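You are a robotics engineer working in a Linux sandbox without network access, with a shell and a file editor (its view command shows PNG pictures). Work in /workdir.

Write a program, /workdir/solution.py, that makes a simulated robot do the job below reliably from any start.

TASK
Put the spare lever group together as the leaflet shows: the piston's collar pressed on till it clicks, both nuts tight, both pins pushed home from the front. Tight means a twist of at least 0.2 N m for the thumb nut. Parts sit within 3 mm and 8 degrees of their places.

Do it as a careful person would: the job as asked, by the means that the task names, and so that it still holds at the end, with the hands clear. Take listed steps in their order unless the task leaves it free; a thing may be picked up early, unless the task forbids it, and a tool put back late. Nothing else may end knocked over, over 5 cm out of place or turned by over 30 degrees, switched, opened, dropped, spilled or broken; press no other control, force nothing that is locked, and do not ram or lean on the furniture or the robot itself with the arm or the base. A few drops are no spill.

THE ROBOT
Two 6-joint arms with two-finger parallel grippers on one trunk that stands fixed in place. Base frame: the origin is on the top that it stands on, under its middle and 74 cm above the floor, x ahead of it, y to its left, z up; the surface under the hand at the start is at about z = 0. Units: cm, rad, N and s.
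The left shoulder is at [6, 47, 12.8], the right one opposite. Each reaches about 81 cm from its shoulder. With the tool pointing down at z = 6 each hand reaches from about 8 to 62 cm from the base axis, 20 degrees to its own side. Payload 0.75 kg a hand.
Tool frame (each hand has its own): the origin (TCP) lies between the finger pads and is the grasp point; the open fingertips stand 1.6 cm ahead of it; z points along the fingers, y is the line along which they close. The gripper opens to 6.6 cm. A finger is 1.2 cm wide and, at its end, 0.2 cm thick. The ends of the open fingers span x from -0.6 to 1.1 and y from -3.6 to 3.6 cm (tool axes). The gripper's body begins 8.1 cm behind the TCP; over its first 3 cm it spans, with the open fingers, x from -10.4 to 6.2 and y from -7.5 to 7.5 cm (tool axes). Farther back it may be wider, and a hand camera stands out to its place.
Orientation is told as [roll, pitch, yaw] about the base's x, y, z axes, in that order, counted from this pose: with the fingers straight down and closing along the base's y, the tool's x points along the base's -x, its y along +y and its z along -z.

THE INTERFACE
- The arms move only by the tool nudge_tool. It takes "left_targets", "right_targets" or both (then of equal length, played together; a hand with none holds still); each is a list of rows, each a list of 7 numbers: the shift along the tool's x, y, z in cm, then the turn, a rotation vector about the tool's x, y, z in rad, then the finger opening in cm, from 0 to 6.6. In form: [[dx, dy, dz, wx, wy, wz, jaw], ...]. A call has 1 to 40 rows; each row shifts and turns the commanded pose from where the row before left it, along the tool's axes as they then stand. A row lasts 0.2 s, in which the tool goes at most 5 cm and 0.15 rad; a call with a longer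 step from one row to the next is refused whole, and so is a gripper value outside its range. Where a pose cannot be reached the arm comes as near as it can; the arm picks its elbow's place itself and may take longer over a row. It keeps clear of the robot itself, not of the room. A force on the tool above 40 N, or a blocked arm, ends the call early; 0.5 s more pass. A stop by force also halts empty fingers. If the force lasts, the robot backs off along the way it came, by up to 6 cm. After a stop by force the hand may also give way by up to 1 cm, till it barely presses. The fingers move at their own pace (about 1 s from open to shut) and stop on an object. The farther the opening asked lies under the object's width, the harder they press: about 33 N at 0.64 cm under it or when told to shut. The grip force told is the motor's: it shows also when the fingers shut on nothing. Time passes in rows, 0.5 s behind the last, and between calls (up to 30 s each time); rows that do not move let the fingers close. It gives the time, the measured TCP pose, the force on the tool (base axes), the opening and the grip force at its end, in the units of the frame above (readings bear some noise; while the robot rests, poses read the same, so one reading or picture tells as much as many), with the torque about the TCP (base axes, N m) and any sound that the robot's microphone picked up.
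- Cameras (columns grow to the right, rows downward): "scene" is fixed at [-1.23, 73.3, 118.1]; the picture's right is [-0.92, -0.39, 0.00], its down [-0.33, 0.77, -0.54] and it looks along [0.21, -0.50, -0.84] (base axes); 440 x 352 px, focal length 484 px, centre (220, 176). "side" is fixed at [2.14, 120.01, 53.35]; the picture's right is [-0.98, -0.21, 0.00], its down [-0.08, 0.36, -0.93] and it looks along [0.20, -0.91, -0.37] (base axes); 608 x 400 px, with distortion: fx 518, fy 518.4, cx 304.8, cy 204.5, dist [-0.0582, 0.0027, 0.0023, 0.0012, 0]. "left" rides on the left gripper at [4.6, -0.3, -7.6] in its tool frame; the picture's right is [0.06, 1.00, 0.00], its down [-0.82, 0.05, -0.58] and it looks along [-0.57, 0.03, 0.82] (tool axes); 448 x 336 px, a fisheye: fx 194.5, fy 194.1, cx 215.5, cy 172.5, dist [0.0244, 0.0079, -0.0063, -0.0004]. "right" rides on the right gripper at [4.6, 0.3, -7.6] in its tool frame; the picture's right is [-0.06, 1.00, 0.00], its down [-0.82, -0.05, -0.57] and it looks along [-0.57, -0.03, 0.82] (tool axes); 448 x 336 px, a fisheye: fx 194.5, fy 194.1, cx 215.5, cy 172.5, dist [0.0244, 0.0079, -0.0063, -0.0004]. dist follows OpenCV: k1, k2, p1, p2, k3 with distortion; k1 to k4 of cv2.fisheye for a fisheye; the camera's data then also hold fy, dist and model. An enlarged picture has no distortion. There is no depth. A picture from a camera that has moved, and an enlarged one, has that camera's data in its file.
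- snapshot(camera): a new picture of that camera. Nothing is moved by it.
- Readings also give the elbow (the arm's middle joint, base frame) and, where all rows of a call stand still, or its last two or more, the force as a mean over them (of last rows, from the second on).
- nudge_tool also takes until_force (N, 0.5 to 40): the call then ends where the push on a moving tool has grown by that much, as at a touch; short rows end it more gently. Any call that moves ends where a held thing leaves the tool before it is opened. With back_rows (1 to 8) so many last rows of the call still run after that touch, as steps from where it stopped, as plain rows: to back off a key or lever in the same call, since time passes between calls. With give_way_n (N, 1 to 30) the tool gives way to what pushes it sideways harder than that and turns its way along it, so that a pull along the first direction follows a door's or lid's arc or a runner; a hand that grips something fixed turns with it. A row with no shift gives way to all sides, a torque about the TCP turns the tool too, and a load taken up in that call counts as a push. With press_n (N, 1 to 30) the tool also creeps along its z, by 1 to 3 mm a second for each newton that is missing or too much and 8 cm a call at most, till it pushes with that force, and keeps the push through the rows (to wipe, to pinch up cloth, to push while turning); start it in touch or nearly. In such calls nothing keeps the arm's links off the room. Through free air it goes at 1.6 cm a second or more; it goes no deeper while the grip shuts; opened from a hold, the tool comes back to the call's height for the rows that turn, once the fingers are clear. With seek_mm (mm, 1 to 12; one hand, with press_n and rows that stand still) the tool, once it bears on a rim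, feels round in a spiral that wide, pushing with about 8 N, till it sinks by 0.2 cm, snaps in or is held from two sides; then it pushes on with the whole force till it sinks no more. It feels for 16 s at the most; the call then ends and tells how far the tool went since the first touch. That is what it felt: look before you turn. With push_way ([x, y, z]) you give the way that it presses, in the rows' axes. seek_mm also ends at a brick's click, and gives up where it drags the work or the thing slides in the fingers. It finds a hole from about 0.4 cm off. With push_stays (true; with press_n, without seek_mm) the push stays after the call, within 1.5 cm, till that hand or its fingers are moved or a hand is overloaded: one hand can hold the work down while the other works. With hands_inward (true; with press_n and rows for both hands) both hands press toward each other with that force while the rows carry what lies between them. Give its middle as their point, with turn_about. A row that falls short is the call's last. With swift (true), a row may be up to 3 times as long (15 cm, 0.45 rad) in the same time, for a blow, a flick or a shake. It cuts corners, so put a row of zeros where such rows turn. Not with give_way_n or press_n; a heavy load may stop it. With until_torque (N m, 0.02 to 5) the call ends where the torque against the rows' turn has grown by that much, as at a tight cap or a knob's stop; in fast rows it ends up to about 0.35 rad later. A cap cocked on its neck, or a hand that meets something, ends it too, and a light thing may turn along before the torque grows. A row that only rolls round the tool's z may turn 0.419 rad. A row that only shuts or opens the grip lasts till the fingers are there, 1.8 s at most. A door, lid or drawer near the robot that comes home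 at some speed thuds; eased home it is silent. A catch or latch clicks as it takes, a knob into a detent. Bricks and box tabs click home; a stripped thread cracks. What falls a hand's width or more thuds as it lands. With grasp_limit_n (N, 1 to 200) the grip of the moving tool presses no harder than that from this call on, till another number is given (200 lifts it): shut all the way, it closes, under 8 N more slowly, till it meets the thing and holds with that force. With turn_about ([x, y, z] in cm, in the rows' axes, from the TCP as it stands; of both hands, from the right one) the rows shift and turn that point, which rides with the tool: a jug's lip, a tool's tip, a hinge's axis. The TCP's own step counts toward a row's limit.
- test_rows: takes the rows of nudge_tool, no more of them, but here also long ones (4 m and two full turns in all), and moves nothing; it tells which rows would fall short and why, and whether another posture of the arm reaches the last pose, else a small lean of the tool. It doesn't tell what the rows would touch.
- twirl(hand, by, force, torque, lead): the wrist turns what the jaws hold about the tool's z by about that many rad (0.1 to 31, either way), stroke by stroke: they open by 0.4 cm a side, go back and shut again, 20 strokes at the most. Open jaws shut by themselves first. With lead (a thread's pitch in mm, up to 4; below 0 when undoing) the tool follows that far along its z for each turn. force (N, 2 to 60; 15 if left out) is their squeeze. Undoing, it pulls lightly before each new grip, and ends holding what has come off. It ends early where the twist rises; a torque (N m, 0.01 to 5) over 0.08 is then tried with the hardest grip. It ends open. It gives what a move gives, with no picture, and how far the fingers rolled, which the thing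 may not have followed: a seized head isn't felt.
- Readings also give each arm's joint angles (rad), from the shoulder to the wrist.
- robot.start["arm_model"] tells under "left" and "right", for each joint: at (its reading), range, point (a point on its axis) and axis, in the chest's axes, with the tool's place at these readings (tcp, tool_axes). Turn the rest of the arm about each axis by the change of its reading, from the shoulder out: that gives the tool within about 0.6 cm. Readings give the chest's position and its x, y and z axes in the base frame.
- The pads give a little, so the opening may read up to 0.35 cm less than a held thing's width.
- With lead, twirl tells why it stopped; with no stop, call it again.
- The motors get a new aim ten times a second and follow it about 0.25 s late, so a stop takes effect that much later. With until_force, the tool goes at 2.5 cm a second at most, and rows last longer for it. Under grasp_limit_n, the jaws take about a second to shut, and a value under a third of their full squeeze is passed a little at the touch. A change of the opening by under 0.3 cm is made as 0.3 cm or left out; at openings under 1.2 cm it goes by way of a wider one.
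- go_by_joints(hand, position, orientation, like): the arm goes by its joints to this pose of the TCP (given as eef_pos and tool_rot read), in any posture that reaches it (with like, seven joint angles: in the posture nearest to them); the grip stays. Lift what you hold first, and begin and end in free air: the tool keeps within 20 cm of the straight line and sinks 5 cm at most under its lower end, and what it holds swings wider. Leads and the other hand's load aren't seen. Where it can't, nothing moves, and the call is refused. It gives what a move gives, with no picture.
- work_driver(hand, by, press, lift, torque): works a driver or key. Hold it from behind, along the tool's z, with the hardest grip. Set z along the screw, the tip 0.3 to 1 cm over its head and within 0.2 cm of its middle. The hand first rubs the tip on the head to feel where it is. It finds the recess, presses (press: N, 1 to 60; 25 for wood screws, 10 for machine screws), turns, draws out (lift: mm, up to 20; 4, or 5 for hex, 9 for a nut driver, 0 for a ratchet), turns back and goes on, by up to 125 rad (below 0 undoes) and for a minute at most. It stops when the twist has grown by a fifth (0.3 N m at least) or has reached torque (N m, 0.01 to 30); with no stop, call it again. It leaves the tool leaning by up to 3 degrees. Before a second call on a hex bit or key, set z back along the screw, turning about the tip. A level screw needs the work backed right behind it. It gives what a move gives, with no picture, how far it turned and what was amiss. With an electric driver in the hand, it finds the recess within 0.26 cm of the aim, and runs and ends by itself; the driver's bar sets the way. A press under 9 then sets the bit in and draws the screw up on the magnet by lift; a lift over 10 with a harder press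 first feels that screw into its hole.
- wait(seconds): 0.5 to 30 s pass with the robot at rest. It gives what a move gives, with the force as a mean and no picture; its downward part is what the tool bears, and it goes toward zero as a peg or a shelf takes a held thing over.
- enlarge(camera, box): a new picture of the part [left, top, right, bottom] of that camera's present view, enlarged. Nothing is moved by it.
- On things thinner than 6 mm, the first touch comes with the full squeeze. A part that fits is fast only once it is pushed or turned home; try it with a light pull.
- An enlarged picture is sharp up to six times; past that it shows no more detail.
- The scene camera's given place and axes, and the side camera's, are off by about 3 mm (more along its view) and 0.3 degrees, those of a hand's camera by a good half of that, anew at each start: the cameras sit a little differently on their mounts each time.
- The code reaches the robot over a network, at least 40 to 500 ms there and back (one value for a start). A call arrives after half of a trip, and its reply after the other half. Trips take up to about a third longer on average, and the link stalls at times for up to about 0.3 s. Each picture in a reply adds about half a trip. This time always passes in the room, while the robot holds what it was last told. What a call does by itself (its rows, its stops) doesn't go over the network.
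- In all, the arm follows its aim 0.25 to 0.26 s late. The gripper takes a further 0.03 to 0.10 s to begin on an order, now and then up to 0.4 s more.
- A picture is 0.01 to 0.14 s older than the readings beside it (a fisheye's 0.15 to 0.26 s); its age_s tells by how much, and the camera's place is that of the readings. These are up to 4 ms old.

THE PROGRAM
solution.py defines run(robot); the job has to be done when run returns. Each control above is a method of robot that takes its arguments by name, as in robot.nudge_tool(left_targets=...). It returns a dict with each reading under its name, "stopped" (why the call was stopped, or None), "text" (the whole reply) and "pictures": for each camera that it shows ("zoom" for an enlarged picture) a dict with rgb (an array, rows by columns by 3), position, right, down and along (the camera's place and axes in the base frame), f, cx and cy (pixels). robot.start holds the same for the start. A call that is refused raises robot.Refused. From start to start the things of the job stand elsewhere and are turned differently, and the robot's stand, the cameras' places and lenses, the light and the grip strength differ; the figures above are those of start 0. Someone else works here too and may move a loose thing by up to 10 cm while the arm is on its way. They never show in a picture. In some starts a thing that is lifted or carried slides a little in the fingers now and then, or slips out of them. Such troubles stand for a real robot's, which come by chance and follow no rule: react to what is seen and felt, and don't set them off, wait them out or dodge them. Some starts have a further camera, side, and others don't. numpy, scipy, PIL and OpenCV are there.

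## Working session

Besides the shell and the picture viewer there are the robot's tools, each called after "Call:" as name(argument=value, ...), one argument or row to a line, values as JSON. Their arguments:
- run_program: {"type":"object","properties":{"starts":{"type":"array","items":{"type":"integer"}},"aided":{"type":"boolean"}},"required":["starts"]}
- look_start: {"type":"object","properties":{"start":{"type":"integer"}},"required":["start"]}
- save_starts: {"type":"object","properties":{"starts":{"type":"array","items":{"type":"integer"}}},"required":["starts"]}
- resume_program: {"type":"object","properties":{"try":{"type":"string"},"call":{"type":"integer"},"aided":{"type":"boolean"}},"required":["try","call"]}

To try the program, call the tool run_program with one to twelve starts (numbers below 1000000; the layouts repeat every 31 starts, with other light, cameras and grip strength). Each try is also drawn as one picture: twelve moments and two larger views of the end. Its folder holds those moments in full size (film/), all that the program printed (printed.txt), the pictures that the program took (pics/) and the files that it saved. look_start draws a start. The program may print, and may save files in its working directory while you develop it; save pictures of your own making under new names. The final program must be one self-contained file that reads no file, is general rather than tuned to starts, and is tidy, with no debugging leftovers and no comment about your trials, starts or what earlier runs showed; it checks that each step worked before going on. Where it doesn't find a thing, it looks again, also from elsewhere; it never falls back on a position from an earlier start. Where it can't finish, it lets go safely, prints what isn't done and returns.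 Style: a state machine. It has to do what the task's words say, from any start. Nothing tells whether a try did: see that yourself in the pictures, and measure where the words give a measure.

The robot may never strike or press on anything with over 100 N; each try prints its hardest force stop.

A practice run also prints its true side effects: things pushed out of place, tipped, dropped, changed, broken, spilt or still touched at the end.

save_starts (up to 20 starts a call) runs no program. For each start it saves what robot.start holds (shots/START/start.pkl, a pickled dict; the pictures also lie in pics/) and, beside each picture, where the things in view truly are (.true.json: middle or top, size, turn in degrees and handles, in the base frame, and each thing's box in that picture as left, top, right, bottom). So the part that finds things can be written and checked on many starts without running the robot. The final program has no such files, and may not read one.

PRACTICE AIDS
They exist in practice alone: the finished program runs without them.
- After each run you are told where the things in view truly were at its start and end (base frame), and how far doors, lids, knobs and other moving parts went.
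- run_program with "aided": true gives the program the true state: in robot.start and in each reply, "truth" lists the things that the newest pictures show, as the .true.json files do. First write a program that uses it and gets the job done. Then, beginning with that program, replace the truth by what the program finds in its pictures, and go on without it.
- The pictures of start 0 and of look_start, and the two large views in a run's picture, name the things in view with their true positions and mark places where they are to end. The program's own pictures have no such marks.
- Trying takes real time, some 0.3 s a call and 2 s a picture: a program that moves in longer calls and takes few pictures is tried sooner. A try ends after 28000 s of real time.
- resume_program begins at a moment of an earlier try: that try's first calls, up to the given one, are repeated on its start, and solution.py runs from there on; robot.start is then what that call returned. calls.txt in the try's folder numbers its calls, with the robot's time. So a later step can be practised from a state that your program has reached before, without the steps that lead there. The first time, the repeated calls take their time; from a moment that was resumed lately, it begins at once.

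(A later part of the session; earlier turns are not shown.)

```bash
cd /workdir; cat src/c_parts.py src/d_vision.py
```

```text
# ---------------------------------------------------------------- solids, for keeping clear

def block(x0, x1, y0, y1, z0, z1, corner=0.0, hole=0.0, at=np.eye(4)):
    """A solid: its pose, and its half sizes, corner radius and the radius of a hole along its z."""
    middle = shift((x0 + x1) / 2, (y0 + y1) / 2, (z0 + z1) / 2)
    return at @ middle, np.array([(x1 - x0) / 2, (y1 - y0) / 2, (z1 - z0) / 2, corner, hole])


def column(r, z0, z1, hole=0.0, at=np.eye(4)):
    return block(-r, r, -r, r, z0, z1, r, hole, at)


def posed(pose, solids):
    return [(pose @ at, size) for at, size in solids]


def skin(corners, spacing):
    """Points on the sides of a solid given by two matching loops of corners, and on its ends."""
    low, high = (np.array(c, float) for c in corners)
    levels = np.linspace(0, 1, int(math.ceil(np.linalg.norm(high - low, axis=1).max() / spacing)) + 1)
    points = []
    for t in levels:
        ring = low + (high - low) * t
        for a, b in zip(ring, np.roll(ring, -1, 0)):
            points.append(np.linspace(a, b, int(math.ceil(norm(b - a) / spacing + 1e-6)), endpoint=False))
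    for ring in (low, high):
        n = int(math.ceil(max(norm(ring[1] - ring[0]), norm(ring[2] - ring[1])) / spacing)) + 1
        points += [np.linspace(a, b, n)[1:-1] for a, b in
                   zip(np.linspace(ring[0], ring[1], n)[1:-1], np.linspace(ring[3], ring[2], n)[1:-1])]
    return np.vstack(points)


def solid_skin(solid, spacing):
    at, (x, y, z, corner, hole) = solid
    points = skin([[(a, b, h) for a, b in outline(-x, x, -y, y)] for h in (-z, z)], spacing)
    core = np.clip(points[:, :2], [corner - x, corner - y], [x - corner, y - corner])
    off = points[:, :2] - core
    points[:, :2] = core + off * np.minimum(1, corner / (np.linalg.norm(off, axis=1, keepdims=True) + 1e-9))
    return carry(at, points[np.hypot(points[:, 0], points[:, 1]) >= hole])


class Room:
    """Solids, the table and other clutter, with the distance from points to the nearest of them."""

    def __init__(self, solids, clutter=None, table=True):
        self.back = np.array([inv(at)[:3] for at, _ in solids]).reshape(-1, 3, 4)
        self.size = np.array([size for _, size in solids]).reshape(-1, 5)
        self.clutter, self.table = clutter, table

    def distance(self, points, within=6.0):
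        nearest = np.minimum(points[:, 2], within) if self.table else np.full(len(points), within)
        if self.clutter:
            nearest = np.minimum(nearest, self.clutter.distance(points))
        middle = (points.min(0) + points.max(0)) / 2
        span = norm(points.max(0) - middle) + within
        near = np.linalg.norm(np.maximum(np.abs(self.back @ np.r_[middle, 1]) - self.size[:, :3], 0), axis=1) < span
        if near.any():
            local = np.abs(self.back[near, :, :3] @ points.T + self.back[near, :, 3:])
            x, y, z, corner, hole = self.size[near].T[:, :, None]
            across = outside(local[:, 0] - x + corner, local[:, 1] - y + corner) - corner
            across = np.where(hole > 0, np.maximum(across, hole - np.hypot(local[:, 0], local[:, 1])), across)
            nearest = np.minimum(nearest, outside(across, local[:, 2] - z).min(0))
        return nearest


def outside(a, b):
    """The signed distance to the quadrant in which a and b are both below zero."""
    return np.hypot(np.maximum(a, 0), np.maximum(b, 0)) + np.minimum(np.maximum(a, b), 0)


# ---------------------------------------------------------------- the parts, each in its own frame

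class Kind:
    """A kind of part: the shapes that show, the solids to keep clear of, and its symmetry about z (0: round)."""

    def __init__(self, name, body, solids, symmetry):
        self.name, self.body, self.solids, self.symmetry = name, body, solids, symmetry
        self.points = np.vstack([solid_skin(s, 0.9) for s in solids])
        self.low, self.high = self.points.min(0), self.points.max(0)
        self.middle = (self.low + self.high) / 2
        self.radius = float(np.linalg.norm(self.points - self.middle, axis=1).max())


ALONG_X, ALONG_Y = frame(rot_y(math.pi / 2)), frame(rot_x(-math.pi / 2))
POST_X, STUD_Y, STUD_TOP, PIVOT_Z, ROD_TOP, LINER_TOP = -4.8, 4.6, 11.52, 14.8, 15.8, 9.6


def tongue(x, hole_z):
    """The flat end with a cross hole that the post and the piston rod have."""
    flats = outline(x - 0.68, x + 0.68, -0.4, 0.4)
    return [prism(flats, hole_z - 0.8, hole_z + 0.68, holes=[((x, 0, hole_z), (0, 1, 0), 0.435)], tag="tongue"),
            prism(flats, hole_z + 0.68, hole_z + 1, top=outline(x - 0.5, x + 0.5, -0.22, 0.22), draw="ts", tag="tongue"),
            bore(0.343, 0.08, -0.4, 0.4, shift(x, 0, hole_z) @ ALONG_Y, tag="tongue")]


def ring(inner, outer, c, squash=0.0):
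    """A ring with chamfers, squashed along its y by a share of its width."""
    return [Lathe([(inner, c), (inner, 0.8 - c), (inner + c, 0.8), (outer - c, 0.8), (outer, 0.8 - c), (outer, c),
                   (outer - c, 0), (inner + c, 0), (inner, c)], np.diag([1, 1 - squash, 1, 1]),
                  walls=(4,), mute=(6, 7, 8))]


def seal_body(width=4.8):
    return ring(1.45, 2.4, 0.08, max(0.0, 1 - (width + 0.05) / 4.8))


def cheek(y0, y1):
    pivots = (0.0, POST_X)
    return [prism(outline(-6.0, 2.6, -0.8, 0.8, 0.27, 2), y0, y1, ALONG_Y,
                  holes=[((x, 0, 0), (0, 0, 1), 0.435) for x in pivots]),
            *(bore(0.344, 0.08, y0, y1, shift(x) @ ALONG_Y) for x in pivots)]


HEAD = Kind(
    "group head",
    [box(-6.56, 14.58, -5.35, 5.35, 0, 1.2),
     box(4.8, 10.86, -4.31, -2.9, 1.1, 1.22, draw="t", tag="label"),
     Lathe([(3.9, 1.2), (3.9, 2.24), (3.4, 2.74), (3.4, 8.12)], mute=(0, 2, 3), walls=()),
     prism(outline(-3.5, 3.5, -5.8, 5.8, 1.58), 8.12, 9.12, holes=[((0, 0, 0), (0, 0, 1), 2.865)]),
     Lathe([(2.855, 9.12), (2.745, 9.01), (2.745, 3.0)], mute=(2,), walls=()),
     *(Lathe([(0.38, 9.12), (0.38, STUD_TOP - 0.08), (0.3, STUD_TOP), (0, STUD_TOP)], shift(0, y))
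       for y in (STUD_Y, -STUD_Y)),
     Lathe([(0.795, 1.2), (0.795, 14.0), (0, 14.0)], shift(POST_X), mute=(0,)),
     *tongue(POST_X, PIVOT_Z),
     box(11.55, 13.51, -1.27, 1.27, 1.2, 13.58)],
    [block(-6.56, 14.58, -5.35, 5.35, 0, 1.2), column(3.9, 1.2, 8.12, 2.745),
     block(-3.5, 3.5, -5.8, 5.8, 8.12, 9.12, 1.58, 2.745),
     column(0.38, 9.12, STUD_TOP, at=shift(0, STUD_Y)), column(0.38, 9.12, STUD_TOP, at=shift(0, -STUD_Y)),
     column(0.8, 1.2, 14.0, at=shift(POST_X)), block(POST_X - 0.68, POST_X + 0.68, -0.4, 0.4, 14.0, ROD_TOP),
     block(11.55, 13.51, -1.27, 1.27, 1.2, 13.58)], 1)
BOARD_BLOCKS = [(-11.5, 11.5, -13, 13, 0, 0.8), (1, 10, 0, 2.03, 0.8, 4.82), (-9.52, -2.56, 7.34, 10.71, 0.8, 3.03),
                (6, 8.48, 7.34, 10.71, 0.8, 2.75), (-10, -3.05, -0.37, 0.37, 0.8, 1.8), (-10, -3.05, -5.37, -4.63, 0.8, 1.8)]
BOARD = Kind("parts board", [box(*b) for b in BOARD_BLOCKS], [block(*b) for b in BOARD_BLOCKS], 1)
LINER = Kind(
    "liner",
    [Lathe([(2.42, 0), (2.42, 6.27), (2.55, 6.4), (3.0, 6.4), (3.0, 6.1), (2.715, 6.1), (2.715, 0.15), (2.565, 0),
            (2.42, 0)], walls=(3, 5), mute=(7, 8))],
    [column(2.715, 0, 6.1, 2.42), column(3.0, 6.1, 6.4, 2.42)], 0)
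PISTON = Kind(
    "piston",
    [Lathe([(0, 0), (2.35, 0), (2.35, 0.78), (1.39, 0.78), (1.39, 2.98), (1.19, 3.18), (0.795, 3.18)], tag="foot"),
     Lathe([(0.795, 3.18), (0.795, 10.93), (0.725, 11.0), (0, 11.0)], mute=(0,), tag="rod"),
     *tongue(0, 11.8)],
    [column(2.35, 0, 0.8), column(1.39, 0.8, 3.2), column(0.8, 3.2, 11.0), block(-0.68, 0.68, -0.4, 0.4, 11.0, 12.8)], 2)
SEAL = Kind("seal", seal_body(), [column(2.4, 0, 0.8, 1.45)], 0)
SPACER = Kind("spacer ring", ring(1.43, 2.3, 0.087), [column(2.3, 0, 0.8, 1.43)], 0)
COLLAR = Kind(
    "collar",
    [Lathe([(0.828, 0), (0.828, 1.6), (1.25, 1.6), (1.35, 1.5), (1.35, 0.4), (2.2, 0.4), (2.2, 0), (0.828, 0)],
           walls=(3, 5), mute=(7,))],
    [column(2.2, 0, 0.4, 0.83), column(1.35, 0.4, 1.6, 0.83)], 0)
COVER_HOLES = [(0, 0.845), (STUD_Y, 0.454), (-STUD_Y, 0.454)]
COVER = Kind(
    "cover",
    [prism(outline(-2.9, 2.9, -5.8, 5.8, 1.39), 0, 1, holes=[((0, y, 0), (0, 0, 1), r + 0.125) for y, r in COVER_HOLES]),
     *(bore(r, 0.115, 0, 1, shift(0, y)) for y, r in COVER_HOLES)],
    [block(-2.9, 2.9, -5.8, 5.8, 0, 1, 1.39, 0.845)], 2)
NUT = Kind("thumb nut", [Lathe([(0, 0), (1.28, 0), (1.28, 1.5), (1.2, 1.6), (0, 1.6)], mute=(2,))],
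           [column(1.3, 0, 1.6)], 0)
LEVER = Kind(
    "lever",
    [*cheek(0.44, 0.84), *cheek(-0.84, -0.44), box(-4.08, -3.52, -0.44, 0.44, -0.8, 0.8),
     box(0.73, 2.6, -0.44, 0.44, -0.8, 0.8), Lathe([(0.48, 2.6), (0.48, 8.02)], ALONG_X),
     Lathe([(0, 8.02), (0.77, 8.02), (1.08, 9.19), (1.08, 16.02), (0.68, 16.84), (0, 16.84)], ALONG_X, mute=(2, 3))],
    [block(-6.0, 2.6, -0.84, 0.84, -0.8, 0.8), column(0.48, 2.6, 8.02, at=ALONG_X),
     column(1.1, 8.02, 16.84, at=ALONG_X)], 1)
PIN = Kind(
    "pin",
    [Lathe([(0, -1.6), (0.61, -1.6), (0.69, -1.52), (0.69, 0), (0.3, 0)], mute=(2,), tag="head"),
     Lathe([(0.3, 0), (0.3, 2.2), (0.12, 2.5), (0, 2.5)], mute=(0, 1), tag="shaft")],
    [column(0.69, -1.6, 0), column(0.3, 0, 2.5)], 0)

# Where the board keeps its parts.
ON_BOARD = [(COVER, shift(-6.54, -2.49, 1.8)), (LEVER, shift(-5.35, 9.03, 3.9)),
            (PIN, shift(2.97, -0.05, 3.37) @ ALONG_Y), (PIN, shift(8.0, -0.05, 3.37) @ ALONG_Y)]
BOARD_TOP = 0.8


# ---------------------------------------------------------------- the hand, in the tool's frame

JAW_MAX = 6.6
PINCH = np.array([0.385, 0.0, 1.575])  # between the ends of the fingertips
FINGER_LOOPS = [[(x, y, z) for x, y in outline(*span)] for z, span in (
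    (1.575, (-0.117, 0.888, -0.008, 0.15)), (-3.5, (-1.95, 1.82, 0.51, 2.62)), (-5.0, (-2.6, 2.4, 0.65, 2.8)),
    (-7.8, (-2.0, 2.0, 0.75, 2.8)))]
PALM = [block(-2.4, 2.4, -7.5, 7.5, -10.1, -7.7), block(2.4, 6.2, -1.4, 1.4, -9.8, -7.0),
        block(-11.0, -2.4, -2.3, 2.3, -14.5, -8.1), block(-3.2, 3.2, -3.5, 3.5, -22.0, -10.1)]
FINGER_SKIN = np.vstack([skin(FINGER_LOOPS[i:i + 2], spacing) for i, spacing in enumerate((0.5, 0.9, 1.2))])
PALM_SKIN = np.vstack([solid_skin(s, 1.6) for s in PALM])


def finger_points(width):
    side = FINGER_SKIN + (0, width / 2, 0)
    return np.vstack([side, side * (1, -1, 1)])


def finger_body(width):
    """The fingers as the hand's camera sees them."""
    body = []
    for sign in (1, -1):
        tip, root = ([(x, sign * (y + width / 2), z) for x, y, z in ring] for ring in FINGER_LOOPS[:2])
        half = [np.add(a, b) / 2 for a, b in zip(tip, root)]
        body.append(Hull(tip + root, [(tip[2], tip[3]), (tip[0], half[0]), (tip[2], half[2])]))
    return body


# ---------------------------------------------------------------- pictures, and fitting shapes to their edges

class Picture:
    """A camera's picture with its lens; `pose` is the camera's place as the robot tells it."""

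    BINS = 8

    def __init__(self, data):
        self.rgb = np.asarray(data["rgb"])
        self.height, self.width = self.rgb.shape[:2]
        self.f = np.array([data["f"], data.get("fy", data["f"])], float)
        self.centre = np.array([data["cx"], data["cy"]], float)
        self.lens, self.dist = data.get("model"), np.array(data.get("dist", ()), float)
        u, _, vt = np.linalg.svd(np.array([data["right"], data["down"], data["along"]], float).T)
        self.pose = frame(u @ vt, data["position"])
        self._gradient, self._maps = None, {}

    def project(self, points):
        """Pixels (whole numbers at their middles) of points given in the camera's axes."""
        points = np.asarray(points, float)
        xy, z = points[..., :2], points[..., 2:]
        if self.lens == "fisheye":
            r = np.linalg.norm(xy, axis=-1, keepdims=True) + 1e-9
            a = np.minimum(np.arctan2(r, z), 1.6)
            xy = xy / r * a * (1 + sum(k * a ** (2 * i + 2) for i, k in enumerate(self.dist)))
        else:
            xy = xy / np.maximum(z, 0.05)
            if len(self.dist):
                k1, k2, p1, p2, k3 = self.dist
                x, y = xy[..., :1], xy[..., 1:]
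                s = np.minimum(x * x + y * y, 2.0)
                xy = xy * (1 + k1 * s + k2 * s * s + k3 * s ** 3) + np.concatenate(
                    [2 * p1 * x * y + p2 * (s + 2 * x * x), p1 * (s + 2 * y * y) + 2 * p2 * x * y], -1)
        return xy * self.f + self.centre - 0.5

    def shows(self, uv, margin=3):
        inside = ((uv[..., 0] > margin) & (uv[..., 0] < self.width - 1 - margin)
                  & (uv[..., 1] > margin) & (uv[..., 1] < self.height - 1 - margin))
        if self.lens == "fisheye":
            inside &= np.linalg.norm((uv - self.centre) / self.f, axis=-1) < 1.08
        return inside

    @property
    def gradient(self):
        """Colour gradients along the columns and rows, with the darks stretched."""
        if self._gradient is None:
            image = cv2.GaussianBlur(np.sqrt(self.rgb.astype(np.float32) + 8) * 22, (0, 0), 0.7)
            self._gradient = [cv2.Sobel(image, cv2.CV_32F, i, 1 - i, ksize=3, scale=1 / 8) for i in (1, 0)]
        return self._gradient

    def edge_maps(self, blur):
        """For each direction, how near each pixel is to an edge that runs across it, from 0 to 1."""
        if blur not in self._maps:
            gx, gy = self.gradient
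            xx, yy, xy = (gx * gx).sum(2), (gy * gy).sum(2), (gx * gy).sum(2)
            angle = 0.5 * np.arctan2(2 * xy, xx - yy)
            power = np.sqrt(xx + yy)
            power = power ** 2 / (power ** 2 + 5.0 ** 2) * (power >= 0.8 * cv2.dilate(power, np.ones((3, 3))))
            disc = cv2.getStructuringElement(cv2.MORPH_ELLIPSE, (2 * int(blur) + 1,) * 2)
            maps = []
            for b in range(self.BINS):
                off = wrap(angle - b * math.pi / self.BINS, math.pi)
                near = cv2.dilate((power * np.exp(-(off / 0.33) ** 2)).astype(np.float32), disc)
                maps.append(cv2.GaussianBlur(near, (0, 0), 0.6 * blur))
            self._maps[blur] = np.array(maps)
        return self._maps[blur]

    def edges_across(self, uv, normal, reach):
        """The strength, from 0 to 1, and the exact offset of the edges on each normal within reach."""
        offsets = np.arange(-reach - 1, reach + 2, dtype=np.float32)
        along = np.c_[-normal[:, 1], normal[:, 0]]
        spots = uv[:, None] + normal[:, None] * offsets[None, :, None]
        gx, gy = (sum(cv2.remap(g, (spots + along[:, None] * s).astype(np.float32), None, cv2.INTER_LINEAR)
                      for s in (-1.5, 0, 1.5)) / 3 for g in self.gradient)
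        nx, ny = normal[:, 0, None, None], normal[:, 1, None, None]
        across = np.linalg.norm(gx * nx + gy * ny, axis=2)
        aside = np.linalg.norm(gy * nx - gx * ny, axis=2)[:, 1:-1]
        before, here, after = across[:, :-2], across[:, 1:-1], across[:, 2:]
        peak = (here > before) & (here >= after)
        fine = 0.5 * (before - after) / np.minimum(before - 2 * here + after, -1e-6)
        strength = peak * here ** 2 / (here ** 2 + 4.0 ** 2) * np.exp(-(np.arctan2(aside, here) / 0.45) ** 2)
        strength *= (here / (here + 25.0)) ** 0.3 * 1.25
        return np.minimum(strength, 1), offsets[1:-1] + np.clip(fine, -0.5, 0.5)


class Fit:
    """A body's pose in a camera's axes, what the edges tell about it, and how well they match."""

    def __init__(self, pose, info, score, count, by_shape):
        self.pose, self.info, self.score, self.count, self.by_shape = pose, info, score, count, by_shape


def edge_samples(picture, body, pose, blockers, spacing, most=900):
    """Evenly spread points on the body's edges that the picture should show."""
    eye = inv(pose)[:3, 3]
    pixel = max(norm(pose[:3, 3]), 6.0) / picture.f[0]
    points, tangents, owner = visible_edges(body, eye, max(0.05, spacing * pixel),
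                                            [(inv(pose) @ M, b) for M, b in blockers])
    uv, _, length = project_edges(picture, pose, points, tangents)
    keep = np.flatnonzero(picture.shows(uv) & (carry(pose, points)[:, 2] > 1) & (length * pixel > 0.2))
    if len(keep) > most:
        keep = keep[np.linspace(0, len(keep) - 1, most).astype(int)]
    return points[keep], tangents[keep], owner[keep]


def project_edges(picture, pose, points, tangents):
    uv = picture.project(carry(pose, points))
    run = (picture.project(carry(pose, points + 0.01 * tangents)) - uv) / 0.01
    return uv, unit(np.c_[-run[:, 1], run[:, 0]]), np.linalg.norm(run, axis=1)


def edge_slopes(picture, pose, points, normal):
    """How far each point moves along its normal, in pixels, for a step of the pose."""
    where = carry(pose, points)
    uv = picture.project(where)
    slope = np.stack([((picture.project(where + 1e-3 * e) - uv) * normal).sum(1) / 1e-3 for e in EYE], 1)
    return np.c_[slope, np.cross(where - pose[:3, 3], slope)]


def match_edges(picture, uv, normal, sigma):
    """For each point: the offset to its edge, the weight of that, and how sure the match is."""
    strength, offset = picture.edges_across(uv, normal, int(math.ceil(3 * sigma)))
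    near = strength * np.exp(-0.5 * (offset / sigma) ** 2)
    total = near.sum(1)
    return (near * offset).sum(1) / (total + 1e-9), total / (total + 0.15), near.max(1)


def refine(picture, body, pose, guess, spread, blockers=(), sigmas=(4, 2.5, 1.5, 1.0)):
    """Pull the pose onto the picture's edges; `guess` with its covariance `spread` holds what they leave open."""
    prior = np.linalg.inv(spread)
    for sigma in sigmas:
        points, tangents, owner = edge_samples(picture, body, pose, blockers, 4)
        if len(points) < 8:
            return None
        for _ in range(4):
            uv, normal, _ = project_edges(picture, pose, points, tangents)
            offset, weight, sure = match_edges(picture, uv, normal, sigma)
            slopes = edge_slopes(picture, pose, points, normal)
            weight = weight / (1.2 ** 2 + sigma ** 2)
            info = slopes.T @ (slopes * weight[:, None])
            step = np.linalg.solve(info + prior, slopes.T @ (weight * offset) * 1.3 + prior @ gap(pose, guess))
            pose = nudged(pose, step)
            if np.abs(slopes @ step).max() < 0.1 * sigma:
                break
    by_shape = {}
    for tag in {shape.tag for shape in body}:
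        mine = np.array([shape.tag == tag for shape in body])[owner]
        by_shape[tag] = (float(sure[mine].mean()) if mine.any() else 0.0, int(mine.sum()))
    return Fit(pose, info, float(sure.mean()), len(points), by_shape)


def slide(picture, body, pose, spread, blockers, tries):
    """Slide the body's outline over the picture as far as `spread` allows; gives the best places with their scores."""
    points, tangents, _ = edge_samples(picture, body, pose, blockers, 7, 260)
    if len(points) < 8:
        return []
    uv, normal, _ = project_edges(picture, pose, points, tangents)
    moves = np.stack([edge_slopes(picture, pose, points, np.tile(e, (len(points), 1))).mean(0) for e in np.eye(2)])
    wander = moves @ spread @ moves.T + np.eye(2)
    reach = np.minimum(3 * np.sqrt(np.diag(wander)), 130)
    pitch = max(1, int(round(reach.max() / 28)))
    du, dv = (np.arange(-(r // pitch), r // pitch + 1).astype(int) * pitch for r in reach)
    maps = picture.edge_maps(max(2, pitch))
    bins = np.round(np.arctan2(normal[:, 1], normal[:, 0]) / math.pi * picture.BINS).astype(int) % picture.BINS
    u, v = np.round(uv[:, :1]).astype(int) + du, np.round(uv[:, 1:]).astype(int) + dv
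    inside = ((v >= 0) & (v < picture.height))[:, :, None] & ((u >= 0) & (u < picture.width))[:, None, :]
    values = maps[bins[:, None, None], v.clip(0, picture.height - 1)[:, :, None], u.clip(0, picture.width - 1)[:, None, :]]
    offsets = np.stack(np.meshgrid(du, dv), -1)
    score = np.where(inside, values, 0.25).mean(0) - 0.004 * (offsets @ np.linalg.inv(wander) * offsets).sum(-1)
    score = score.astype(np.float32)
    peaks = np.argwhere(score >= cv2.dilate(score, np.ones((5, 5))))
    peaks = sorted(peaks, key=lambda p: -score[p[0], p[1]])[:tries]
    gain = spread @ moves.T @ np.linalg.inv(wander)
    return [(float(score[i, j]), nudged(pose, gain @ offsets[i, j])) for i, j in peaks]


def locate(picture, body, guess, spread, blockers=(), starts=None, tries=3):
    """The best fit of a body near a guess, in the camera's axes; None if the picture does not show it."""
    if starts is None:
        starts = [guess] + [nudged(guess, sign * s) for s in unsure_steps(picture, body, guess, spread)
                            for sign in (1, -1)]
    found = sorted((c for pose in starts for c in slide(picture, body, pose, spread, blockers, 2)), key=lambda c: -c[0])
    fits = [refine(picture, body, pose, guess, spread, blockers) for _, pose in found[:tries]]
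    fits = [f for f in fits if f]
    prior = np.linalg.inv(spread)
    return max(fits, key=lambda f: f.score - 0.002 * gap(f.pose, guess) @ prior @ gap(f.pose, guess), default=None)


def unsure_steps(picture, body, pose, spread):
    """Likely steps of the pose that change the outline by more than a slide."""
    points, tangents, _ = edge_samples(picture, body, pose, (), 10, 150)
    if len(points) < 8:
        return []
    slopes = [edge_slopes(picture, pose, points, np.tile(e, (len(points), 1))) for e in np.eye(2)]
    bend = np.vstack([s - s.mean(0) for s in slopes]) / math.sqrt(len(points))
    root = np.linalg.cholesky(spread)
    _, size, ways = np.linalg.svd(bend @ root, full_matrices=False)
    return [root @ way * k for s, way in zip(size[:3], ways) for k in ((0.8, 1.7) if s > 5 else (1.2,)) if s > 2]
```

```bash
cd /workdir; cat src/e_belief.py src/f_arms.py
```

```text
# ---------------------------------------------------------------- what is believed about poses

def spread(across, up, tilt, turn):
    """A pose's covariance from the standard deviations of its shifts and turns."""
    return np.diag([across, across, up, tilt, tilt, turn]) ** 2


def lever_to(point, origin):
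    """Takes a shift and a turn about `origin` to the shift of `point` and that turn."""
    A = np.eye(6)
    A[:3, 3:] = -skew(point - origin)
    return A


def in_axes(R):
    return np.kron(np.eye(2), R)


class Belief:
    """One Kalman filter over the arms' joint offsets, the cameras' mounts and the poses of the things."""

    def __init__(self):
        self.members, self.cov = [], np.zeros((0, 0))

    def enrol(self, member):
        self.members.append(member)
        self.cov = np.pad(self.cov, (0, 6))
        return slice(len(self.cov) - 6, len(self.cov))

    def restart(self, member, cov):
        self.cov[member.slot] = self.cov[:, member.slot] = 0
        self.loosen(member, cov)

    def loosen(self, member, cov):
        self.cov[member.slot, member.slot] += cov

    def expect(self, camera, thing, size):
        """The thing's pose in the camera's axes, the covariance of that, and its slopes by the filter's state."""
        C, M = camera.world(), thing.world()
        slopes = in_axes(C[:3, :3].T) @ (thing.slopes(M[:3, 3]) - camera.slopes(M[:3, 3]))
        guess = inv(C) @ M
        wobble = lever_to(guess[:3, 3], np.zeros(3))
        noise = wobble @ spread(0.015, 0.015, 0.001, 0.001) @ wobble.T + np.diag([0.02] * 3 + [0.025 / size] * 3) ** 2
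        return guess, slopes @ self.cov @ slopes.T + noise, slopes

    def learn(self, expected, fit):
        """Take in a fit that was made with the expected pose and its covariance as the prior."""
        guess, cov, slopes = expected
        gain = self.cov @ slopes.T
        step = gain @ np.linalg.solve(cov, gap(guess, fit.pose))
        self.cov -= gain @ np.linalg.solve(np.eye(6) + fit.info @ cov, fit.info) @ gain.T
        self.cov = (self.cov + self.cov.T) / 2
        for member in self.members:
            member.correct(step[member.slot])


class Node:
    """Something with an uncertain pose in its holder's frame, or in the base frame if it has no holder."""

    def __init__(self, belief, pose, cov, holder=None):
        self.belief, self.slot = belief, belief.enrol(self)
        self.put(pose, cov, holder)

    def put(self, pose, cov, holder=None):
        self.pose, self.holder = pose, holder
        self.belief.restart(self, cov)

    def world(self):
        return self.holder.world() @ self.pose if self.holder else self.pose

    def slopes(self, point):
        """How a point that rides on this node shifts and turns for a step of the filter's state."""
        slopes = self.holder.slopes(point) if self.holder else np.zeros((6, len(self.belief.cov)))
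        axes = self.holder.world()[:3, :3] if self.holder else EYE
        slopes[:, self.slot] += lever_to(point, self.world()[:3, 3]) @ in_axes(axes)
        return slopes

    def correct(self, step):
        self.pose = nudged(self.pose, step)


class Thing(Node):
    def __init__(self, belief, kind, pose, cov, holder=None):
        super().__init__(belief, pose, cov, holder)
        self.kind, self.lost = kind, False

    def body(self):
        return seal_body(self.holder.width) if self.kind is SEAL and isinstance(self.holder, Arm) else self.kind.body

    def points(self):
        return carry(self.world(), self.kind.points)

    def middle(self):
        return carry(self.world(), self.kind.middle)

    def solids(self):
        return posed(self.world(), self.kind.solids)


class Camera(Node):
    """A camera, fixed or on a hand; `lens` is its picture from the start."""

    def __init__(self, belief, name, data, arm=None):
        self.name, self.lens = name, Picture(data)
        self.told = inv(arm.world()) @ self.lens.pose if arm else self.lens.pose
        super().__init__(belief, self.told, spread(0.17, 0.17, 0.003, 0.003) if arm else spread(0.4, 0.5, 0.006, 0.006), arm)


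# ---------------------------------------------------------------- the arms

UPPER_ARM, ELBOW_SET, FOREARM, HAND = 30.585, 0.1961, 30.0, 19.97
JOINT_LOW = np.array([-2.9, -1.6, ELBOW_SET + 0.3, -2.9, 0.3, -2.93])
JOINT_HIGH = np.array([2.9, 1.15, 2.98, 2.9, 2.13, 2.93])


def arm_frames(shoulder, q):
    """The tool's pose for these joint angles, with a point on each joint's axis and that axis."""
    waist = rot_z(q[0])
    forearm = waist @ rot_y(q[1] + q[2])
    elbow = shoulder + waist @ rot_y(q[1] + ELBOW_SET)[:, 2] * UPPER_ARM
    wrist = elbow + forearm[:, 2] * FOREARM
    rolled = forearm @ rot_z(q[3])
    R = rolled @ rot_y(q[4]) @ rot_z(q[5])
    return (frame(R, wrist + R[:, 2] * HAND), [shoulder, shoulder, elbow, wrist, wrist, wrist],
            [UP, waist[:, 1], waist[:, 1], forearm[:, 2], rolled[:, 1], R[:, 2]])


def arm_angles(shoulder, pose):
    """The joint angles for a pose, with the elbow up and the wrist bent forward; out of reach, the arm is straight."""
    x, y, z = pose[:3, 3] - pose[:3, 2] * HAND - shoulder
    c = (x * x + y * y + z * z - UPPER_ARM ** 2 - FOREARM ** 2) / (2 * UPPER_ARM * FOREARM)
    bend = math.acos(min(1.0, max(-1.0, c)))
    waist = math.atan2(y, x)
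    rise = math.atan2(math.hypot(x, y), z) - math.atan2(FOREARM * math.sin(bend), UPPER_ARM + FOREARM * math.cos(bend))
    N = (rot_z(waist) @ rot_y(rise + bend)).T @ pose[:3, :3]
    return np.array([waist, rise - ELBOW_SET, bend + ELBOW_SET, math.atan2(N[1, 2], N[0, 2]),
                     math.acos(min(1.0, max(-1.0, N[2, 2]))), math.atan2(N[2, 1], -N[2, 0])])


class Arm:
    """An arm whose joints stand off their readings by `offsets`, and trail their `aim` by the friction `band`."""

    USUAL_BAND = np.radians([0.14, 0.9, 0.43, 0.13, 0.25, 0.16])
    USUAL_SAG = np.radians([0.2, 0.4, 0.4, 0.2, 0.3, 0.2])

    def __init__(self, name, start, belief):
        self.name, self.belief = name, belief
        self.shoulder = np.round(start["chest position"], 1) + start["arm_model"][name]["point"][1]
        self.offsets, self.slot = np.zeros(6), belief.enrol(self)
        belief.restart(self, np.diag([0.02, 0.015, 0.02, 0.045, 0.035, 0.035]) ** 2)
        self.jaw, self.held, self.grip_width = JAW_MAX, None, 0.0
        self.read(start)
        self.band, self.drag_cov = self.USUAL_BAND.copy(), np.zeros((12, 12))
        self.drag_cov[6:, 6:] = np.outer(self.band, self.band) * (np.eye(6) + 1) * 0.2 ** 2
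        self.forget_aim()
        self.camera = Camera(belief, name, start["pictures"][name], self)
        self.fingers = Node(belief, np.eye(4), spread(0.03, 0.03, 0.004, 0.004), self)

    def read(self, reply):
        roll, pitch, yaw = reply[self.name + "_tool_rot"]
        self.read_pose(frame(rot_z(yaw) @ rot_y(pitch) @ rot_x(roll) @ DOWNWARD, reply[self.name + "_eef_pos"]))
        self.width = reply[self.name + "_width"]
        self.force = np.array(reply.get(self.name + "_mean force", reply[self.name + "_wrist_force"]))
        self.moment = np.array(reply[self.name + "_moment"])

    def read_pose(self, pose):
        self.reading = arm_angles(self.shoulder, pose)

    @property
    def q(self):
        return self.reading + self.offsets

    def pose_at(self, q):
        return arm_frames(self.shoulder, q)[0]

    def world(self):
        return self.pose_at(self.q)

    def slopes(self, point):
        slopes = np.zeros((6, len(self.belief.cov)))
        _, points, axes = arm_frames(self.shoulder, self.q)
        slopes[:, self.slot] = np.vstack([np.cross(axes, point - np.array(points)).T, np.transpose(axes)])
        return slopes

    def correct(self, step):
        self.offsets = self.offsets + step

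    def reach(self, pose, slack=0.0):
        """The joint angles for a true pose, or None if they would come near a limit."""
        q = arm_angles(self.shoulder, pose)
        reading = q - self.offsets
        fine = (reading > JOINT_LOW - slack).all() and (reading < JOINT_HIGH + slack).all()
        return q if fine and q[2] > ELBOW_SET + 0.01 else None

    def outline_at(self, q, width):
        """Points on the fingers, on the rest of the hand and along the arm's middle line, in the base frame."""
        pose, points, _ = arm_frames(self.shoulder, q)
        links = np.vstack([np.linspace(points[1], points[2], 7)[4:], np.linspace(points[2], points[3], 9)])
        return carry(pose, finger_points(width)), carry(pose, PALM_SKIN), links

    def solids(self):
        pose, points, _ = arm_frames(self.shoulder, self.q)
        solids = posed(pose, PALM + [block(-2.9, 2.5, -6.1, 6.1, -7.7, 1.6)])
        for a, b in ((points[1], points[2]), (points[2], points[3])):
            solids.append(column(5.0, -4.0, norm(b - a) + 3.0, at=frame(turn_onto(UP, unit(b - a)), a)))
        return solids

    def jacobian(self, point):
        return self.slopes(point)[:, self.slot]

    def forget_aim(self):
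        """After a move that the robot ended itself, the aim is only known to lie within the band."""
        self.aim, self.way = self.reading.copy(), np.zeros(6)
        self.drag_cov[:6] = self.drag_cov[:, :6] = 0
        self.drag_cov[:6, :6] = np.diag(self.band ** 2)

    def doubt_aim(self, degrees):
        self.drag_cov[:6, :6] += np.diag(np.radians(degrees) ** 2)

    def rows_through(self, postures, speed):
        """Rows along straight lines in joint space, with the aim of each joint that moves led by its friction."""
        here = self.reading
        aims = [self.pose_at(self.aim)]
        for q in postures:
            change = q - self.offsets - here
            self.way = np.sign(change) * (np.abs(change) > 3e-4)
            lead = self.way * self.band
            for count in itertools.count(max(1, int(np.abs(change).max() / 0.14))):
                t = np.arange(1, count + 1) / count
                t = t if count < 4 or len(postures) > 4 else t - 0.1 * np.sin(2 * math.pi * t)
                leg = [self.pose_at(here + change * s + lead) for s in t]
                steps = [gap(a, b) for a, b in zip(aims[-1:] + leg, leg)]
                if all(norm(s[:3]) < max(speed, 4.5 * (i == 0)) and norm(s[3:]) < 0.14 for i, s in enumerate(steps)) \
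                        or count > 400:
                    break
            aims, here = aims + leg, here + change
            self.aim = here + lead
        return rows_between(aims)

    def rows_to_rest(self):
        """A row that takes the friction's lead out of the aim, so that the joints do not creep on."""
        led, self.aim = self.aim, self.reading.copy()
        return rows_between([self.pose_at(led), self.pose_at(self.aim)])

    def scatter(self):
        """The covariance by which the joints' aim differs from call to call."""
        back = np.linalg.inv(self.jacobian(self.world()[:3, 3]))
        return back @ spread(0.06, 0.06, 0.002, 0.002) @ back.T

    def book(self, far, free):
        """Learn from where the joints came to rest: each one that was driven trails its aim by its band."""
        scatter = self.scatter()
        self.drag_cov[:6, :6] += scatter * (0.08 if free else 0.4) + far * np.diag(self.USUAL_SAG ** 2)
        self.drag_cov[6:, 6:] += far * np.diag(0.12 * self.USUAL_BAND) ** 2
        driven = self.way != 0
        if driven.any():
            H = np.c_[np.eye(6), -np.diag(self.way)][driven]
            gain = self.drag_cov @ H.T @ np.linalg.inv(H @ self.drag_cov @ H.T + scatter[driven][:, driven])
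            step = gain @ (self.reading - self.aim + self.way * self.band)[driven]
            self.drag_cov -= gain @ H @ self.drag_cov
            self.aim = self.aim + step[:6]
            self.band = np.clip(self.band + step[6:] * free, 0.4 * self.USUAL_BAND, 1.9 * self.USUAL_BAND)

    def step_toward(self, goal, point, way, along):
        """The posture that brings `point` surest onto its goal; friction holds the joints that are not driven.

        `along` is the error along `way` that is as bad as half a millimetre across it.
        """
        here = self.world()
        spot = carry(here, point)
        weights = np.zeros((6, 6))
        weights[:3, :3] = (EYE - np.outer(way, way)) / 0.05 + np.outer(way, way) / along
        weights[3:, 3:] = EYE / 0.009
        slopes = weights @ self.jacobian(spot)
        wanted = weights @ np.r_[carry(goal, point) - spot, gap(here, goal)[3:]]
        scatter = self.scatter()
        shaken = np.clip(1 - 0.6 * self.band / np.sqrt(np.diag(scatter)), 0, 1)
        options = []
        for used in itertools.product((False, True), repeat=6):
            used, change = np.array(used), np.zeros(6)
            change[used] = np.linalg.lstsq(slopes[:, used], wanted, rcond=None)[0]
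            H = slopes @ (np.c_[np.eye(6), -np.diag(np.sign(change))] * used[:, None])
            S = slopes * np.where(used, 1, shaken)
            doubt = np.trace(H @ self.drag_cov @ H.T + S @ scatter @ S.T)
            options.append((norm(slopes @ change - wanted) ** 2 + doubt, change))
        return self.q + min(options, key=lambda o: o[0])[1]


def rows_between(poses):
    """The rows that take the tool from the first pose through the others."""
    steps = [inv(a) @ b for a, b in zip(poses, poses[1:])]
    return [[*map(float, s[:3, 3]), *map(float, rotvec(s[:3, :3]))] for s in steps]
```

```bash
cd /workdir; cat src/g_plan.py src/h_moves.py
```

```text
# ---------------------------------------------------------------- grips

class Grip:
    """The tool's pose in a part's frame, the part's width there, and how much this grip is to be avoided."""

    def __init__(self, pose, width, cost):
        self.pose, self.width, self.cost = pose, width, cost


def pinch(point, width, lean, azimuth=0.0, depth=0.0, cost=0.0, at=np.eye(4), ends=PINCH):
    """A grip from above, leaning about the line along which the fingers close; their ends go `depth` past `point`."""
    R = rot_z(azimuth) @ DOWNWARD @ rot_y(math.radians(lean))
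    return Grip(at @ frame(R, point + R @ (depth * UP - ends)), width, cost)


ON_ROLL_AXIS = PINCH * (0, 0, 1)


def grips_for(kind):
    def upright(z, width, leans=(0, 8, -8, 16, -16, 24, -24, 32, -32, -40), x=0.0, y=0.0, cost=0.0, depth=0.0, **more):
        return [pinch((x, y, z + (0 if depth else 0.45 * abs(math.sin(math.radians(lean))))), width, lean, depth=depth,
                      cost=cost + (lean / 30) ** 2, **more) for lean in leans]

    if kind is LINER:
        return upright(6.25, 6.0, depth=1.1)
    if kind is PISTON:
        return upright(11.45, 0.8) + [g for a in range(12) for g in upright(9.6, 1.6, azimuth=a * math.pi / 12, cost=0.6)]
    if kind in (SEAL, SPACER):
        return upright(0.25, 2 * kind.high[0])
    if kind is COLLAR:
        return upright(0.7, 2.7)
    if kind is NUT:
        return upright(0.6, 2.6, ends=ON_ROLL_AXIS)
    if kind is COVER:
        return [g for y in np.arange(-3.5, 3.6, 0.5) for g in upright(
            0.25, 5.8, range(-45, 36, 5), y=y, azimuth=math.pi / 2, cost=(y / 2) ** 2)]
    if kind is LEVER:
        return [g for a in (0, math.pi) for g in upright(-0.3, 1.68, x=1.7, azimuth=a)]
    return [pinch((0, 0, 0.95), 1.38, sign * lean, depth=0.35, cost=((lean - 50) / 40) ** 2, at=frame(rot_x(math.pi)))
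            for lean in (75, 65, 55, 45, 30, 15) for sign in (1, -1)]


def turns_of(kind, count=24):
    """The turns about its z that leave a part as it is."""
    return [flat(0, 0, 0, a) for a in np.linspace(0, 2 * math.pi, kind.symmetry or count, endpoint=False)]


# ---------------------------------------------------------------- postures and ways

FINGER_ROOM = np.tile(np.minimum(0.25 * (PINCH[2] - FINGER_SKIN[:, 2]), 1.2) + 0.1, 2)
LINK_RADIUS, FREE_AIR, TRAVEL_HEIGHT = 4.5, 1.8, 15.0
NO_LOAD = np.zeros((0, 3))
BETWEEN_FINGERS = PINCH - np.outer(np.arange(0, 8, 1.5), UP)


def posture_cost(q):
    """Low for postures far from the joints' limits, with the forearm little rolled."""
    near = np.minimum(q - JOINT_LOW, JOINT_HIGH - q) / (0.3, 0.2, 0.35, 0.3, 0.3, 0.4)
    return float((np.maximum(1 - near, 0) ** 2).sum() + 0.03 * q[5] ** 2 + 0.2 * q[3] ** 2)


def link_clearance(arm, links, room):
    away = np.linalg.norm(links[:, :2] - arm.shoulder[:2], axis=1) > 18
    return room.distance(links[away], 10.0).min() - LINK_RADIUS if away.any() else 5.0


def elbow_room(arm, q, width, room, own=None):
    """The least share of the room that each part of the hand would like; `own` is the thing between the fingers."""
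    fingers, palm, links = arm.outline_at(q, width)
    shares = [(room.distance(fingers, 2.0) / FINGER_ROOM).min(), room.distance(palm, 3.0).min() / 2.5,
              link_clearance(arm, links, room) / 2.5]
    return min(shares + ([own.distance(palm, 1.5).min() / 1.0] if own else []))


def clearance(arm, q, width, room, load):
    fingers, palm, links = arm.outline_at(q, width)
    points = np.vstack([fingers[::3], palm, carry(arm.pose_at(q), np.vstack([load, BETWEEN_FINGERS]))])
    return min(room.distance(points).min(), link_clearance(arm, links, room) + 1.0)


def leaned_into_reach(arm, tool, pivot):
    """The posture for a pose, with the hand leaning toward the shoulder about `pivot` if it has to."""
    axis = unit(np.cross(pivot - arm.shoulder, UP))
    for lean in np.radians(np.arange(0, 36, 1.5)):
        q = arm.reach(shift(*pivot) @ frame(rot(axis * lean)) @ shift(*-pivot) @ tool)
        if q is not None:
            return q
    return None


def way_out(arm, tool, back, width, room, load=NO_LOAD, rise=0.0):
    """Postures from a pose out into free air: straight by `back`, then up by `rise` at least. None if there is no way."""
    way = [arm.reach(shift(*back * t) @ tool, 0.06) for t in np.linspace(0, 1, int(norm(back) / 1.5) + 2)]
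    if any(q is None for q in way):
        return None
    tool = shift(*back) @ tool
    hanging = carry(tool, np.vstack([load, PINCH]))
    pivot = np.r_[carry(tool, PINCH)[:2], hanging[:, 2].min()]
    for height in np.arange(1.5, 26, 1.5):
        q = leaned_into_reach(arm, shift(z=height) @ tool, pivot + UP * height)
        if q is None or elbow_room(arm, q, width, room) < 0.15:
            return None
        way.append(q)
        if height >= rise and clearance(arm, q, width, room, load) >= FREE_AIR:
            return way
    return None


class Stand:
    """How an arm stands to hold a part at some pose: the part's turn, the way out from there, and the cost."""

    def __init__(self, turn, way, cost):
        self.turn, self.way, self.cost = turn, way, cost


def best_stand(arm, pose, kind, grip, back, width, room, loaded, limit=9.0, turns=None):
    """The best way to hold a part of this kind at `pose` with this grip, or None."""
    options = []
    for turn in turns or turns_of(kind):
        q = arm.reach(pose @ turn @ grip.pose)
        if q is not None and arm.reach(shift(*back) @ pose @ turn @ grip.pose) is not None:
            options.append((posture_cost(q), q, turn))
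    own = Room(posed(pose, kind.solids), table=False)
    load = carry(inv(grip.pose), kind.points) if loaded else NO_LOAD
    rated = []
    for cost, q, turn in sorted(options, key=lambda o: o[0]):
        if cost < min([limit] + [r[0] + 0.3 for r in rated]):
            share = elbow_room(arm, q, width, room, own)
            if share > 0.25:
                rated.append((cost + 4 * max(0.0, 1 - share) ** 2, turn))
    for cost, turn in sorted(rated, key=lambda r: r[0])[:4]:
        way = cost < limit and way_out(arm, pose @ turn @ grip.pose, back, width, room, load)
        if way:
            return Stand(turn, way, cost)
    return None


def lowest(arm, q, load):
    return carry(arm.pose_at(q), np.vstack([load, PINCH]))[:, 2].min()


def lifted(arm, q, load, height):
    """The posture with the hand straight above, leaning if it has to, and all that hangs above `height`."""
    tool, rise = arm.pose_at(q), height - lowest(arm, q, load)
    above = leaned_into_reach(arm, shift(z=rise) @ tool, carry(tool, PINCH) + UP * rise) if rise > 0 else q
    return swung_up(arm, q, load, height) if above is None or np.abs(above - q).max() > 1.0 else above


def swung_up(arm, q, load, height):
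    """The posture with the arm swung up about the shoulder till all that hangs is above `height`."""
    q = q.copy()
    while lowest(arm, q, load) < height and q[1] > JOINT_LOW[1] + 0.3:
        q[1] -= 0.03
        q[4] = min(q[4] + 0.03, max(q[4], JOINT_HIGH[4] - 0.05))
        if q[1] + q[2] > 2.2:
            q[2] -= 0.03
            q[4] = min(q[4] + 0.03, JOINT_HIGH[4] - 0.05)
    return q


def free_way(arm, postures, width, room, load):
    """Whether straight lines in joint space through these postures keep clear, by more away from the ends."""
    ends = [arm.pose_at(q)[:3, 3] for q in (postures[0], postures[-1])]
    spare = [min(FREE_AIR, clearance(arm, q, width, room, load)) - 0.4 for q in (postures[0], postures[-1])]
    for a, b in zip(postures, postures[1:]):
        count = int(np.abs((b - a) * (55, 55, 40, 20, 20, 12)).max() / 2.0) + 1
        for t in np.arange(1, count + 1) / count:
            q = a + (b - a) * t
            here = arm.pose_at(q)[:3, 3]
            wanted = min([3.0] + [s + 0.2 * norm(here - end) for s, end in zip(spare, ends)])
            if clearance(arm, q, width, room, load) < wanted:
                return False
    return True


def route(arm, goal, width, room, load):
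    """Postures that take the arm from where it is to `goal`, over the top of what stands on the table."""
    start = arm.q

    def detours():
        if norm(arm.pose_at(start)[:3, 3] - arm.pose_at(goal)[:3, 3]) < 7:
            yield []
        for pull, rise in itertools.product((0, 0.3, 0.6), (lifted, swung_up)):
            for height in TRAVEL_HEIGHT + np.array([0, 4, 8, 13]):
                high = [rise(arm, q, load, height) for q in (start, goal)]
                drawn = [swung_up(arm, q + (0, -pull, pull, 0, 0, 0), load, height) for q in high if pull]
                yield [high[0], *(np.clip(q, JOINT_LOW, JOINT_HIGH) for q in drawn), high[1]]

    for stops in detours():
        postures = [start, *stops, goal]
        if free_way(arm, postures, width, room, load):
            return [b for a, b in zip(postures, postures[1:]) if np.abs(b - a).max() > 1e-6]
    return None
# ---------------------------------------------------------------- planning to move a part

class Place:
    """Where a part is to rest: a pose on `holder`, or on the table if there is none.

    The part comes along `axis` from `back` cm away and is let go `drop` cm before it is there.
    `gates` are the distances on that way at which it meets an opening.
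    """

    def __init__(self, holder, pose, back, drop=0.05, gates=(), axis=UP):
        self.holder, self.pose, self.back, self.drop, self.gates, self.axis = holder, pose, back, drop, gates, axis

    def way(self):
        return self.holder.world()[:3, :3] @ self.axis if self.holder else self.axis

    def world(self, distance=0.0):
        return shift(*self.way() * distance) @ (self.holder.world() @ self.pose if self.holder else self.pose)


class Move:
    """An arm and a grip for a part, with how the arm stands to take it and to leave it."""

    def __init__(self, arm, grip, place, take, leave):
        self.arm, self.grip, self.place, self.take, self.leave = arm, grip, place, take, leave
        self.cost = grip.cost + take.cost + leave.cost


def wide_for(grip):
    return min(grip.width + 1.4, JAW_MAX)


def loose_for(grip):
    return min(grip.width + 0.7, JAW_MAX)


def way_off(kind, pose, grip, holder=None):
    """The straight way by which a part is taken up; the open fingers come by it too."""
    if kind is PIN and holder:
        return -2.8 * pose[:3, 2]
    ends = carry(pose @ grip.pose, PINCH)[2]
    return UP * max(1.0, carry(pose, kind.points)[:, 2].max() - ends + 0.7)


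def stand_to_take(arm, kind, pose, grip, room, holder=None, limit=9.0):
    return best_stand(arm, pose, kind, grip, way_off(kind, pose, grip, holder), wide_for(grip), room, True, limit)


def stand_to_leave(arm, kind, place, grip, room, limit=9.0):
    back = place.way() * (place.back - place.drop)
    return best_stand(arm, place.world(place.drop), kind, grip, back, loose_for(grip), room, True, limit)


def best_move(kind, pose, holder, place, rooms, limit=9.0):
    """The best way for one of the arms in `rooms` to bring a part from `pose` to its place; None if there is none."""
    best = None
    for grip in sorted(grips_for(kind), key=lambda g: g.cost):
        for arm, room in rooms.items():
            left = (best.cost if best else limit) - grip.cost
            leave = left > 0 and stand_to_leave(arm, kind, place, grip, room, left)
            take = leave and stand_to_take(arm, kind, pose, grip, room, holder, left - leave.cost)
            if take:
                best = Move(arm, grip, place, take, leave)
    return best


def free_spots(kind, room, toward):
    """Places on the table with room round them, the roomiest and nearest to `toward` first."""
    lying = {PIN: shift(z=0.69) @ ALONG_X, LEVER: shift(z=0.8) @ frame(rot_y(-0.02))}.get(kind, np.eye(4))
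    yaws = np.arange(8) * math.pi / 4 if kind in (PIN, LEVER) else np.arange(4) * math.pi / 4 if kind.symmetry else [0.0]
    above = Room([], table=False)
    above.back, above.size, above.clutter = room.back, room.size, room.clutter
    rated = []
    for x, y, yaw in itertools.product(np.arange(8, 48, 2.5), np.arange(-30, 31, 2.5), yaws):
        pose = flat(x, y, 0, yaw) @ lying
        free = above.distance(carry(pose, kind.points[::4]), 6.0).min()
        if free > 2.0:
            rated.append((0.08 * norm(pose[:2, 3] - toward) + 0.25 * (6.0 - free) ** 1.5, pose))
    return [Place(None, pose, 1.5) for _, pose in sorted(rated, key=lambda r: r[0])]


def first_move(thing, place, rooms):
    """The move that brings a thing to its place, or else to a spot on the table from which that can be done."""
    kind, pose = thing.kind, thing.world()
    best = best_move(kind, pose, thing.holder, place, rooms)
    cost = best.cost if best else math.inf
    if cost < 4.0:
        return best
    spots = free_spots(kind, next(iter(rooms.values())), np.array([18.0, 0.0]))
    tried = []
    for spot in spots:
        if len(tried) >= (4 if cost < math.inf else 24):
            break
        if all(norm(gap(spot.pose, other) * (1, 1, 1, 8, 8, 8)) > 6 for other in tried):
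            tried.append(spot.pose)
            first = best_move(kind, pose, thing.holder, spot, rooms, min(9.0, cost - 2.5))
            second = first and best_move(kind, spot.pose, None, place, rooms, min(9.0, cost - 2.5 - first.cost))
            if second:
                best, cost = first, first.cost + second.cost + 2.5
    return best
```

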